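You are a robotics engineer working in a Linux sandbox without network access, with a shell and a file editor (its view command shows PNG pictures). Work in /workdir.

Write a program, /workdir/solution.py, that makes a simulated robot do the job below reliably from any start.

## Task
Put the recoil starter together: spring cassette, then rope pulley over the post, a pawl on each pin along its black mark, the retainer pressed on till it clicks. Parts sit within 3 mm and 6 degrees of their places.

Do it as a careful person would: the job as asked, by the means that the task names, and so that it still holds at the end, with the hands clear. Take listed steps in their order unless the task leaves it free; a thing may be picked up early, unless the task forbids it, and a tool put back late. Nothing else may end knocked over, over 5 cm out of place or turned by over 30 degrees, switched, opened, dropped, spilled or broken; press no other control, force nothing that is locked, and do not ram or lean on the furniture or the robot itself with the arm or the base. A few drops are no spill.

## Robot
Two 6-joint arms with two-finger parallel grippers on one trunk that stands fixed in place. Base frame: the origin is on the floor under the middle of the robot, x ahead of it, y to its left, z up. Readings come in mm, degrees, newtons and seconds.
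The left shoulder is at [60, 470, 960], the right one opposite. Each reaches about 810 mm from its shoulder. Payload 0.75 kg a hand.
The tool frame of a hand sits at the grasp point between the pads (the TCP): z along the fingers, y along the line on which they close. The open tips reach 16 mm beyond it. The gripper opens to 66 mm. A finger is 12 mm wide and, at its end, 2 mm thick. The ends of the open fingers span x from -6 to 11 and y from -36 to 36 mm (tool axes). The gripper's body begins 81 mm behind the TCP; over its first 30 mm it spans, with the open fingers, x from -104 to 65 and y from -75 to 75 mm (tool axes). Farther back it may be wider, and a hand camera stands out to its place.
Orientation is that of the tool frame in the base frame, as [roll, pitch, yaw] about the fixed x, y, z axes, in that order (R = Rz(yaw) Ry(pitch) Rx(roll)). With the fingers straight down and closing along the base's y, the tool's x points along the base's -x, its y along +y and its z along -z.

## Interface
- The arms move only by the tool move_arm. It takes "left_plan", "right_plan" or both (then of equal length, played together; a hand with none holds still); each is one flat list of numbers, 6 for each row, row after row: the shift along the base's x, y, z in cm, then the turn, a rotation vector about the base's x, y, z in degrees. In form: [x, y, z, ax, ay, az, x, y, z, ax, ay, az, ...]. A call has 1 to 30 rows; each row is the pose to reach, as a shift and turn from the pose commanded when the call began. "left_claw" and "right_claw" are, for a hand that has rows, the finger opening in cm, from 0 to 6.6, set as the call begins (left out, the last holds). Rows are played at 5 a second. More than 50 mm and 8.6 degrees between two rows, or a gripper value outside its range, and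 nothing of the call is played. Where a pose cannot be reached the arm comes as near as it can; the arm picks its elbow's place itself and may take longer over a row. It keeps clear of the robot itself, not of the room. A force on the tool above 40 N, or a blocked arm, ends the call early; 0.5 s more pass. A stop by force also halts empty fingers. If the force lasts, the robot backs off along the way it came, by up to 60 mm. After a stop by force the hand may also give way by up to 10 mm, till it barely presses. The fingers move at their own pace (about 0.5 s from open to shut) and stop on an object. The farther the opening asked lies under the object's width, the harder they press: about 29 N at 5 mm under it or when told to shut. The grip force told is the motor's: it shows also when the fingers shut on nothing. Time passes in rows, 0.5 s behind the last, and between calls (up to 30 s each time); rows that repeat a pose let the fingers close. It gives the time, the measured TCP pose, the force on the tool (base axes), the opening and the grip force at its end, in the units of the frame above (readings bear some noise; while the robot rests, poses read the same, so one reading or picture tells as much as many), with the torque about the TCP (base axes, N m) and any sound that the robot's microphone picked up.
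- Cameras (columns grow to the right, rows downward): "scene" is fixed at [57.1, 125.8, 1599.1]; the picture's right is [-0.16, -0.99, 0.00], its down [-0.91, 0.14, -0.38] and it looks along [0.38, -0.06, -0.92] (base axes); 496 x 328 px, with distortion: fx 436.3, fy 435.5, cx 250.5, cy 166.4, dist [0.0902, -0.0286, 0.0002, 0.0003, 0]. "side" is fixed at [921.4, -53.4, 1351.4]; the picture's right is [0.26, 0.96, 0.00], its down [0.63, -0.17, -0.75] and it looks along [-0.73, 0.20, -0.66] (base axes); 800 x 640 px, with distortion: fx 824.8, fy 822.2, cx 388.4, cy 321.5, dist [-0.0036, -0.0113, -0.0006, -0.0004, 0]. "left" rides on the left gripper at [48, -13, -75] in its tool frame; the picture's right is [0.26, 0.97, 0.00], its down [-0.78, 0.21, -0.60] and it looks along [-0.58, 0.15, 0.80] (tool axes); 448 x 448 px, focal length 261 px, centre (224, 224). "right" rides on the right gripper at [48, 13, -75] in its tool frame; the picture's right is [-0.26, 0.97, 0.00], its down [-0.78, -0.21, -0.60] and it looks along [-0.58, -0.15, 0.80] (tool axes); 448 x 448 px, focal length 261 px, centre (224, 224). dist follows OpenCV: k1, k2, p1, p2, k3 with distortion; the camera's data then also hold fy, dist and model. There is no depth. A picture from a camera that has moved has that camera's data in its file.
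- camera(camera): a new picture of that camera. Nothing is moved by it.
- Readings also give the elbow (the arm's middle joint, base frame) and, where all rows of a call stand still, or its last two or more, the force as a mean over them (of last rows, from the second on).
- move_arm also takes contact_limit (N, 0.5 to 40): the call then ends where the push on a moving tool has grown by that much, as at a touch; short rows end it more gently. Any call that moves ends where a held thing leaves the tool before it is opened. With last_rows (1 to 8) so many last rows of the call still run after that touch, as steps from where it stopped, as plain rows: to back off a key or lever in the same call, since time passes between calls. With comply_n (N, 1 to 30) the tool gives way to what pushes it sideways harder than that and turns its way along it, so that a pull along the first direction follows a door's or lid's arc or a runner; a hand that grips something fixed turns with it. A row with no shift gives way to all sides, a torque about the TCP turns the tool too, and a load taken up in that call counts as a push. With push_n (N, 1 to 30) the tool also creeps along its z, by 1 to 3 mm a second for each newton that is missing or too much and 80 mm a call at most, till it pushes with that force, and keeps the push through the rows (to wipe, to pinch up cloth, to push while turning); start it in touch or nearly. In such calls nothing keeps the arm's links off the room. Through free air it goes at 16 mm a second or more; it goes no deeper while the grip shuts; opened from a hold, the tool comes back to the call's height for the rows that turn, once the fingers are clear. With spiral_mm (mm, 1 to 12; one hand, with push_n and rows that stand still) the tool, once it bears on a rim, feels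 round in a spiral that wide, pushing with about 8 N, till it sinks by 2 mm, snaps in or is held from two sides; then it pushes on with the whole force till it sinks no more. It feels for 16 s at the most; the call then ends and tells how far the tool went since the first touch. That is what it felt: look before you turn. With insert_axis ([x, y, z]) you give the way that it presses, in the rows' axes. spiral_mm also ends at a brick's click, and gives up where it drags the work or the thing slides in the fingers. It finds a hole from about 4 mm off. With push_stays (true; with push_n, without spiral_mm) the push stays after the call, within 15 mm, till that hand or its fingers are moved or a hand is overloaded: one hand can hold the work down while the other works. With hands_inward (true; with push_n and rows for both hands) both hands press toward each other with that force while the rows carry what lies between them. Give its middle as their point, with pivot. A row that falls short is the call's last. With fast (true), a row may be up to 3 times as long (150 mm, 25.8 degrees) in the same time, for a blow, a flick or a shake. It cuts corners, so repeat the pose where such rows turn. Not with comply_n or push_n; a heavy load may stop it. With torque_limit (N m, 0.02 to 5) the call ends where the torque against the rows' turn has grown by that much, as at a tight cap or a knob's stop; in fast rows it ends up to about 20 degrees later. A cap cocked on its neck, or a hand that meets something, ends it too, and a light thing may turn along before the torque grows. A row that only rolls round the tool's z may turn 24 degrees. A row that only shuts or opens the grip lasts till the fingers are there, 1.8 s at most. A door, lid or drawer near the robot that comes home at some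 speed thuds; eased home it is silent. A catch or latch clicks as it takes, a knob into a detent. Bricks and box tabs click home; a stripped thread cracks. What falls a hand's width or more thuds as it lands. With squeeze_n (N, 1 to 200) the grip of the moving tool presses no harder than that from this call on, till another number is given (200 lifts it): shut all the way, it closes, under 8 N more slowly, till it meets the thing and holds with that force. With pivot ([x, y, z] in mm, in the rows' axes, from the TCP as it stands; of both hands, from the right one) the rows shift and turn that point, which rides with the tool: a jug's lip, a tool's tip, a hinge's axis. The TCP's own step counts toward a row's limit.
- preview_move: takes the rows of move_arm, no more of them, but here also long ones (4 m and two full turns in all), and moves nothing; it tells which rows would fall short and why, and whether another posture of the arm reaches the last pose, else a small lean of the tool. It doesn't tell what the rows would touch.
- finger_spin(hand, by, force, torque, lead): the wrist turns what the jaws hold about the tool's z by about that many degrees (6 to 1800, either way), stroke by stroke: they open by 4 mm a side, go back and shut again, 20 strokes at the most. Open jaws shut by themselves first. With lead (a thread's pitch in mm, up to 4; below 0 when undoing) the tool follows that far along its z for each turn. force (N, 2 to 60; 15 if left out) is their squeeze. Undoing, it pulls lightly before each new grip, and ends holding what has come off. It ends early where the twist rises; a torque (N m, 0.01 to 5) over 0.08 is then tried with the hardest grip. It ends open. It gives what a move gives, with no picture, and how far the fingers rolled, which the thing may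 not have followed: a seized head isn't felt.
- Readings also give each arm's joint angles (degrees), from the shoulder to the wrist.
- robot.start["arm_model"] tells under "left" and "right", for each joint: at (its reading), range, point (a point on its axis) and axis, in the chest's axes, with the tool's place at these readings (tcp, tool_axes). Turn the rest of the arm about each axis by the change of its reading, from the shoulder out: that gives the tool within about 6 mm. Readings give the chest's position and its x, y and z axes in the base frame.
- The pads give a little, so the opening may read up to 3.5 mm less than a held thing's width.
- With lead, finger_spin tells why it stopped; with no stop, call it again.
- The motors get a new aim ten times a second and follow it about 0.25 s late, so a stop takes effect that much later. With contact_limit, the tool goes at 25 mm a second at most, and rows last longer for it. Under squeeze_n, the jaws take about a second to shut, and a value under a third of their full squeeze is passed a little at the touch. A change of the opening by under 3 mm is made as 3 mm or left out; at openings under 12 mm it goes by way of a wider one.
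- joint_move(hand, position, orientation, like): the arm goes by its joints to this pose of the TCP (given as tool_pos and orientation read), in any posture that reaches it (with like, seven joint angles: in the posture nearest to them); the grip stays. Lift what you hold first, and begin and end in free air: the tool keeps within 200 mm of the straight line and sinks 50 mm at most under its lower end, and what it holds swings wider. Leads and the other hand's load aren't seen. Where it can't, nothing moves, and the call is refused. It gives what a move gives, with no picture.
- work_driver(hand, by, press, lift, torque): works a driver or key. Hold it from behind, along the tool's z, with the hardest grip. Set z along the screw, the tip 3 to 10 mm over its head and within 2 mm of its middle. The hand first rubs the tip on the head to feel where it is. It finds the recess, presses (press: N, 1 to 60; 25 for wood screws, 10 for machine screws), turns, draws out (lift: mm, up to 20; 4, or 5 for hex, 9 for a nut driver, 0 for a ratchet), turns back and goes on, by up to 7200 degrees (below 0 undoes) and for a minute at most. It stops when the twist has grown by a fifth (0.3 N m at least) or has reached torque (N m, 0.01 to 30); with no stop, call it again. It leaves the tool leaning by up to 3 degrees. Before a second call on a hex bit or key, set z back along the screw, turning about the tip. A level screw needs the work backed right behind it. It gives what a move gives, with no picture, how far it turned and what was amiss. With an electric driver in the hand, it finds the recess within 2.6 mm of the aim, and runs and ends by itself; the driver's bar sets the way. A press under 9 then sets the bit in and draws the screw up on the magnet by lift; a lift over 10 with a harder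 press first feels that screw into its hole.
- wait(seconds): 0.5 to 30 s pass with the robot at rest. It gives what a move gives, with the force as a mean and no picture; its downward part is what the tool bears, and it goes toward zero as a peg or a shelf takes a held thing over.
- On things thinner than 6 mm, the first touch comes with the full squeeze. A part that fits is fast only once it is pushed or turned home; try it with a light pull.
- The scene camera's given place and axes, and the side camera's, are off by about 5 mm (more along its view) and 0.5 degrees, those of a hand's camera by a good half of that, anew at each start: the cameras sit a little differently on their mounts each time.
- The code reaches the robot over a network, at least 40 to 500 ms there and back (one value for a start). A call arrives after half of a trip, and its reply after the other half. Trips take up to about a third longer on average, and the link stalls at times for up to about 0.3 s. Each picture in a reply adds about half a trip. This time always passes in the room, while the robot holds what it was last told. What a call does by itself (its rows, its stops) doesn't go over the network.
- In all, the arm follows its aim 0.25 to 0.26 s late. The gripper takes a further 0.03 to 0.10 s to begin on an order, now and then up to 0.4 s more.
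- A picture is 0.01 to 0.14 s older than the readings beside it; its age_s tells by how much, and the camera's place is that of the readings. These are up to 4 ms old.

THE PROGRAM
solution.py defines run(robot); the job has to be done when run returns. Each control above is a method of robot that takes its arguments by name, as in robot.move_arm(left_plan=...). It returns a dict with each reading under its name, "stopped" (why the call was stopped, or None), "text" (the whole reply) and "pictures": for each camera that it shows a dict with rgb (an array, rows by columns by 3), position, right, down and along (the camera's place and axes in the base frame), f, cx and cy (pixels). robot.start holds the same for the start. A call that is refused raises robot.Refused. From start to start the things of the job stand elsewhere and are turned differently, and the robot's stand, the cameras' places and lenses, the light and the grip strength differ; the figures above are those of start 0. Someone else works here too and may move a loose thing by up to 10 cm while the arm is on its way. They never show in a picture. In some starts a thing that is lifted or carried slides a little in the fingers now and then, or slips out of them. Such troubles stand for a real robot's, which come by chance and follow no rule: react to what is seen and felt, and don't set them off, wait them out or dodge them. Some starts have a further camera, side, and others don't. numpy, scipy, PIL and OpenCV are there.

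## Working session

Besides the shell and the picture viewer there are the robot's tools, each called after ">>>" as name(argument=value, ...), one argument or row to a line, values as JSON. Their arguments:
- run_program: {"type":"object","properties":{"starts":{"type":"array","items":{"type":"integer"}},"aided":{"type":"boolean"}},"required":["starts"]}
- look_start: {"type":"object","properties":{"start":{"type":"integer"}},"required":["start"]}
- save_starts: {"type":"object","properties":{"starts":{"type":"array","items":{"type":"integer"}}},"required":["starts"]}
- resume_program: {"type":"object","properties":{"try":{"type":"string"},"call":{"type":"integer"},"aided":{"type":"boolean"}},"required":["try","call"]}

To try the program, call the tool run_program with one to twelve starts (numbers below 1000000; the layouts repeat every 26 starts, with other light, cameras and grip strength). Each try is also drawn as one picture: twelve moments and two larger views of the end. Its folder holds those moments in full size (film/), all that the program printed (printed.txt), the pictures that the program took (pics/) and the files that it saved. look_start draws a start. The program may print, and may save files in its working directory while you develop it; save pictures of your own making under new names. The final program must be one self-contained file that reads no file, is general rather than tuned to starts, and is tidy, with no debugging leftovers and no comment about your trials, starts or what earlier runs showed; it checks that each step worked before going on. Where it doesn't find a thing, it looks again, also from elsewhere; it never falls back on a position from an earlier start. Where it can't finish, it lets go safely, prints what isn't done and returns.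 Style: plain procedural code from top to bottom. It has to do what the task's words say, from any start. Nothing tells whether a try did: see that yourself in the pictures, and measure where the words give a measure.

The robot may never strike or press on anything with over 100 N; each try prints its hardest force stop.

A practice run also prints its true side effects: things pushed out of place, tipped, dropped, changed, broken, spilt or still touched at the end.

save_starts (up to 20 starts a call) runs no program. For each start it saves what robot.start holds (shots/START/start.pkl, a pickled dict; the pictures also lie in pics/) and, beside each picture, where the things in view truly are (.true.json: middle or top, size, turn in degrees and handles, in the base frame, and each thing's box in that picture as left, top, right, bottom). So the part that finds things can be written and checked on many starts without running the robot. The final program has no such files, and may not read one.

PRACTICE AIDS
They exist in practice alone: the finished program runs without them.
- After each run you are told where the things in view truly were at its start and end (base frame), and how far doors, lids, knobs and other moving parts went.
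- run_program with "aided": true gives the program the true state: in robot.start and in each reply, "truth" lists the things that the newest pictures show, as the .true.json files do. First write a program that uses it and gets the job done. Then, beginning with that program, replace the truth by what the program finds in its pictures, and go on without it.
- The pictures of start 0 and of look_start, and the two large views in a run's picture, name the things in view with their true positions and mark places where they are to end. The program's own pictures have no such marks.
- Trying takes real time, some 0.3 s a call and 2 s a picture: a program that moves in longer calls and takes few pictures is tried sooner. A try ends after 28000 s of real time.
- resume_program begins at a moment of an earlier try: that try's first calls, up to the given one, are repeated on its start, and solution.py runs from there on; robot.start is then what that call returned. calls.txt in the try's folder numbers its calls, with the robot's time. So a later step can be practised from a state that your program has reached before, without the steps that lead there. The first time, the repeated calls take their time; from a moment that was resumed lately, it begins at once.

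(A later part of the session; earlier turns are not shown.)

>>> run_program(
  starts=[286,287,288,289,290,291,292],
)

```text
start 286: the program ran to its end; ended at 586 s after 308 calls; force stops 0; side effects: none; picture: runs/073_start286/film.png
truly, at the start (base frame, mm): starter housing middle [396.0, 106.0, 729.0], turned -44.0 degrees; spring cassette middle [209.0, 95.0, 707.0], turned 83.0 degrees; rope pulley middle [334.0, -50.0, 718.0], turned -137.0 degrees; starter pawl middle [357.0, 202.0, 706.0], turned 88.0 degrees; starter pawl middle [516.0, 18.0, 706.0], turned -47.0 degrees; retainer middle [391.0, 256.0, 709.0], turned 139.0 degrees; fuel bottle cap middle [389.0, 389.0, 886.0], turned -45.0 degrees; fuel bottle middle [389.0, 389.0, 797.0], turned -45.0 degrees; funnel middle [502.0, 304.0, 752.0], turned -45.0 degrees; hose clips carton middle [580.0, 149.0, 737.0], turned -31.0 degrees
truly, at the end (base frame, mm): starter housing middle [395.0, 107.0, 729.0], turned -46.0 degrees; spring cassette middle [388.0, 99.0, 711.0], turned -31.0 degrees; rope pulley middle [388.0, 100.0, 732.0], turned -140.0 degrees; starter pawl middle [380.0, 84.0, 743.0], turned -129.0 degrees; starter pawl middle [395.0, 116.0, 743.0], turned 52.0 degrees; retainer middle [387.0, 99.0, 756.0], turned 136.0 degrees; fuel bottle cap middle [389.0, 389.0, 886.0], turned -45.0 degrees; fuel bottle middle [389.0, 389.0, 797.0], turned -45.0 degrees; index card middle [389.0, 672.0, 703.0], turned -39.0 degrees; parts scale tare button middle [558.0, 494.0, 721.0], slid to -0.0 (shut 0.0, open 2.0); parts scale middle [580.0, 594.0, 711.0], turned -45.0 degrees
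truly, parts that move: parts scale tare button slides from 0 (shut) to 2 (open) mm: -0 at the start, -0 to -0 on the way, -0 at the end
The starter is assembled.

start 287: the program ran to its end; ended at 686 s after 358 calls; force stops 0; side effects: none; picture: runs/073_start287/film.png
truly, at the start (base frame, mm): starter housing middle [491.0, -20.0, 729.0], turned -82.0 degrees; spring cassette middle [531.0, 141.0, 707.0], turned 132.0 degrees; rope pulley middle [427.0, 139.0, 718.0], turned 180.0 degrees; starter pawl middle [506.0, -179.0, 706.0], turned 163.0 degrees; starter pawl middle [326.0, -109.0, 706.0], turned -139.0 degrees; retainer middle [427.0, -149.0, 709.0], turned 8.0 degrees; fuel bottle cap middle [700.0, 150.0, 886.0], turned -90.0 degrees; fuel bottle middle [700.0, 150.0, 797.0], turned -90.0 degrees; hose clips carton middle [665.0, -155.0, 737.0], turned -76.0 degrees; funnel middle [720.0, 10.0, 752.0], turned -90.0 degrees
truly, at the end (base frame, mm): starter housing middle [486.0, -18.0, 729.0], turned -84.0 degrees; spring cassette middle [476.0, -20.0, 711.0], turned 103.0 degrees; rope pulley middle [476.0, -19.0, 732.0], turned -35.0 degrees; starter pawl middle [458.0, -16.0, 743.0], turned 156.0 degrees; starter pawl middle [492.0, -22.0, 743.0], turned -23.0 degrees; retainer middle [475.0, -19.0, 756.0], turned -46.0 degrees
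truly, parts that move: parts scale tare button slides from 0 (shut) to 2 (open) mm: -0 at the start, -0 to -0 on the way, -0 at the end
Trouble: the left hand does not get to its goal.
Trouble: the right arm was stopped: stopped in row 7 (right hand): the held thing left the tool; the commanded pose is now the measured one.
The starter is assembled.

start 288: the program ran to its end; ended at 690 s after 400 calls; force stops 0; side effects: none; picture: runs/073_start288/film.png
truly, at the start (base frame, mm): starter housing middle [426.0, 84.0, 729.0], turned 118.0 degrees; spring cassette middle [486.0, 290.0, 707.0], turned 56.0 degrees; rope pulley middle [569.0, 209.0, 718.0], turned 179.0 degrees; starter pawl middle [584.0, 36.0, 706.0], turned 159.0 degrees; starter pawl middle [506.0, -35.0, 706.0], turned -57.0 degrees; retainer middle [520.0, -108.0, 709.0], turned 59.0 degrees; fuel bottle cap middle [530.0, 389.0, 886.0], turned -45.0 degrees; fuel bottle middle [530.0, 389.0, 797.0], turned -45.0 degrees; funnel middle [643.0, 304.0, 752.0], turned -45.0 degrees; hose clips carton middle [721.0, 148.0, 737.0], turned -31.0 degrees
truly, at the end (base frame, mm): starter housing middle [518.0, 108.0, 729.0], turned 118.0 degrees; spring cassette middle [528.0, 113.0, 711.0], turned -126.0 degrees; rope pulley middle [527.0, 114.0, 732.0], turned 57.0 degrees; starter pawl middle [526.0, 97.0, 743.0], turned -111.0 degrees; starter pawl middle [530.0, 131.0, 743.0], turned 69.0 degrees; retainer middle [527.0, 113.0, 756.0], turned -8.0 degrees; fuel bottle cap middle [530.0, 389.0, 886.0], turned -45.0 degrees; fuel bottle middle [530.0, 389.0, 797.0], turned -45.0 degrees
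truly, parts that move: parts scale tare button slides from 0 (shut) to 2 (open) mm: -0 at the start, -0 to -0 on the way, -0 at the end
Trouble: no arm can bring the pawl to its seat.
Trouble: no arm can bring the retainer to its seat.
The starter is assembled.

start 289: the program ran to its end; ended at 506 s after 285 calls; force stops 0; side effects: none; picture: runs/073_start289/film.png
truly, at the start (base frame, mm): starter housing middle [398.0, -92.0, 729.0], turned -175.0 degrees; spring cassette middle [462.0, 54.0, 707.0], turned -126.0 degrees; rope pulley middle [258.0, 35.0, 718.0], turned -117.0 degrees; starter pawl middle [407.0, 137.0, 706.0], turned 22.0 degrees; starter pawl middle [377.0, 78.0, 706.0], turned -24.0 degrees; retainer middle [434.0, -233.0, 709.0], turned 90.0 degrees; fuel bottle cap middle [600.0, 150.0, 886.0], turned -90.0 degrees; fuel bottle middle [600.0, 150.0, 797.0], turned -90.0 degrees; funnel middle [620.0, 10.0, 752.0], turned -90.0 degrees; hose clips carton middle [565.0, -155.0, 737.0], turned -76.0 degrees
truly, at the end (base frame, mm): starter housing middle [398.0, -93.0, 729.0], turned -174.0 degrees; spring cassette middle [397.0, -83.0, 711.0], turned -134.0 degrees; rope pulley middle [397.0, -82.0, 732.0], turned -71.0 degrees; starter pawl middle [385.0, -70.0, 743.0], turned 122.0 degrees; starter pawl middle [409.0, -94.0, 743.0], turned -59.0 degrees; retainer middle [397.0, -83.0, 756.0], turned 111.0 degrees
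truly, parts that move: parts scale tare button slides from 0 (shut) to 2 (open) mm: -0 at the start, -0 to -0 on the way, -0 at the end
Trouble: the pulley is not where it was.
The starter is assembled.

start 290: the program ran to its end; ended at 585 s after 307 calls; force stops 0; side effects: none; picture: runs/073_start290/film.png
truly, at the start (base frame, mm): starter housing middle [439.0, -97.0, 729.0], turned -91.0 degrees; spring cassette middle [532.0, 53.0, 707.0], turned 2.0 degrees; rope pulley middle [367.0, 78.0, 718.0], turned -40.0 degrees; starter pawl middle [320.0, -189.0, 706.0], turned 157.0 degrees; starter pawl middle [300.0, -88.0, 706.0], turned 152.0 degrees; retainer middle [391.0, -244.0, 709.0], turned 112.0 degrees; hose clips carton middle [615.0, -205.0, 737.0], turned -76.0 degrees; fuel bottle cap middle [650.0, 100.0, 886.0], turned -90.0 degrees; funnel middle [670.0, -40.0, 752.0], turned -90.0 degrees; fuel bottle middle [650.0, 100.0, 797.0], turned -90.0 degrees; measuring jug middle [880.0, -170.0, 774.0], turned 10.0 degrees
truly, at the end (base frame, mm): starter housing middle [438.0, -98.0, 729.0], turned -90.0 degrees; spring cassette middle [428.0, -98.0, 711.0], turned -63.0 degrees; rope pulley middle [427.0, -98.0, 732.0], turned -58.0 degrees; starter pawl middle [442.0, -108.0, 743.0], turned -48.0 degrees; starter pawl middle [413.0, -89.0, 743.0], turned 134.0 degrees; retainer middle [427.0, -98.0, 756.0], turned 126.0 degrees
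truly, parts that move: parts scale tare button slides from 0 (shut) to 2 (open) mm: -0 at the start, -0 to -0 on the way, -0 at the end
The starter is assembled.

start 291: the program ran to its end; ended at 583 s after 334 calls; force stops 0; side effects: none; picture: runs/073_start291/film.png
truly, at the start (base frame, mm): starter housing middle [526.0, 116.0, 729.0], turned -45.0 degrees; spring cassette middle [420.0, 298.0, 707.0], turned 142.0 degrees; rope pulley middle [344.0, 173.0, 718.0], turned 14.0 degrees; starter pawl middle [558.0, -26.0, 706.0], turned -112.0 degrees; starter pawl middle [555.0, -90.0, 706.0], turned 68.0 degrees; retainer middle [410.0, 56.0, 709.0], turned 114.0 degrees; fuel bottle cap middle [530.0, 389.0, 886.0], turned -45.0 degrees; fuel bottle middle [530.0, 389.0, 797.0], turned -45.0 degrees; funnel middle [643.0, 304.0, 752.0], turned -45.0 degrees
truly, at the end (base frame, mm): starter housing middle [538.0, 200.0, 729.0], turned -42.0 degrees; spring cassette middle [531.0, 191.0, 711.0], turned 155.0 degrees; rope pulley middle [531.0, 191.0, 732.0], turned 92.0 degrees; starter pawl middle [523.0, 206.0, 743.0], turned 103.0 degrees; starter pawl middle [539.0, 176.0, 743.0], turned -78.0 degrees; retainer middle [531.0, 192.0, 756.0], turned 130.0 degrees; fuel bottle cap middle [530.0, 389.0, 886.0], turned -45.0 degrees; fuel bottle middle [530.0, 389.0, 797.0], turned -45.0 degrees; index card middle [530.0, 672.0, 703.0], turned -39.0 degrees; ink pad middle [452.0, 834.0, 710.0], turned -45.0 degrees
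truly, parts that move: parts scale tare button slides from 0 (shut) to 2 (open) mm: -0 at the start, -0 to -0 on the way, -0 at the end
The starter is assembled.

start 292: the program ran to its end; ended at 568 s after 339 calls; force stops 0; side effects: none; picture: runs/073_start292/film.png
truly, at the start (base frame, mm): starter housing middle [443.0, -69.0, 729.0], turned -101.0 degrees; spring cassette middle [474.0, 106.0, 707.0], turned 168.0 degrees; rope pulley middle [372.0, 96.0, 718.0], turned -157.0 degrees; starter pawl middle [571.0, 73.0, 706.0], turned 45.0 degrees; starter pawl middle [444.0, -179.0, 706.0], turned 160.0 degrees; retainer middle [574.0, -63.0, 709.0], turned 73.0 degrees; hose clips carton middle [615.0, -205.0, 737.0], turned -76.0 degrees; fuel bottle cap middle [650.0, 100.0, 886.0], turned -90.0 degrees; fuel bottle middle [650.0, 100.0, 797.0], turned -90.0 degrees; funnel middle [670.0, -40.0, 752.0], turned -90.0 degrees; measuring jug middle [880.0, -170.0, 774.0], turned 10.0 degrees
truly, at the end (base frame, mm): starter housing middle [444.0, -65.0, 729.0], turned -101.0 degrees; spring cassette middle [434.0, -63.0, 711.0], turned -112.0 degrees; rope pulley middle [434.0, -63.0, 732.0], turned 154.0 degrees; starter pawl middle [451.0, -63.0, 743.0], turned -13.0 degrees; starter pawl middle [417.0, -63.0, 743.0], turned 164.0 degrees; retainer middle [434.0, -63.0, 756.0], turned 119.0 degrees; spark plugs carton middle [615.0, 675.0, 729.0], turned -99.0 degrees
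truly, parts that move: parts scale tare button slides from 0 (shut) to 2 (open) mm: -0 at the start, -0 to -0 on the way, -0 at the end
Trouble: the cassette is not where it was.
The starter is assembled.
```

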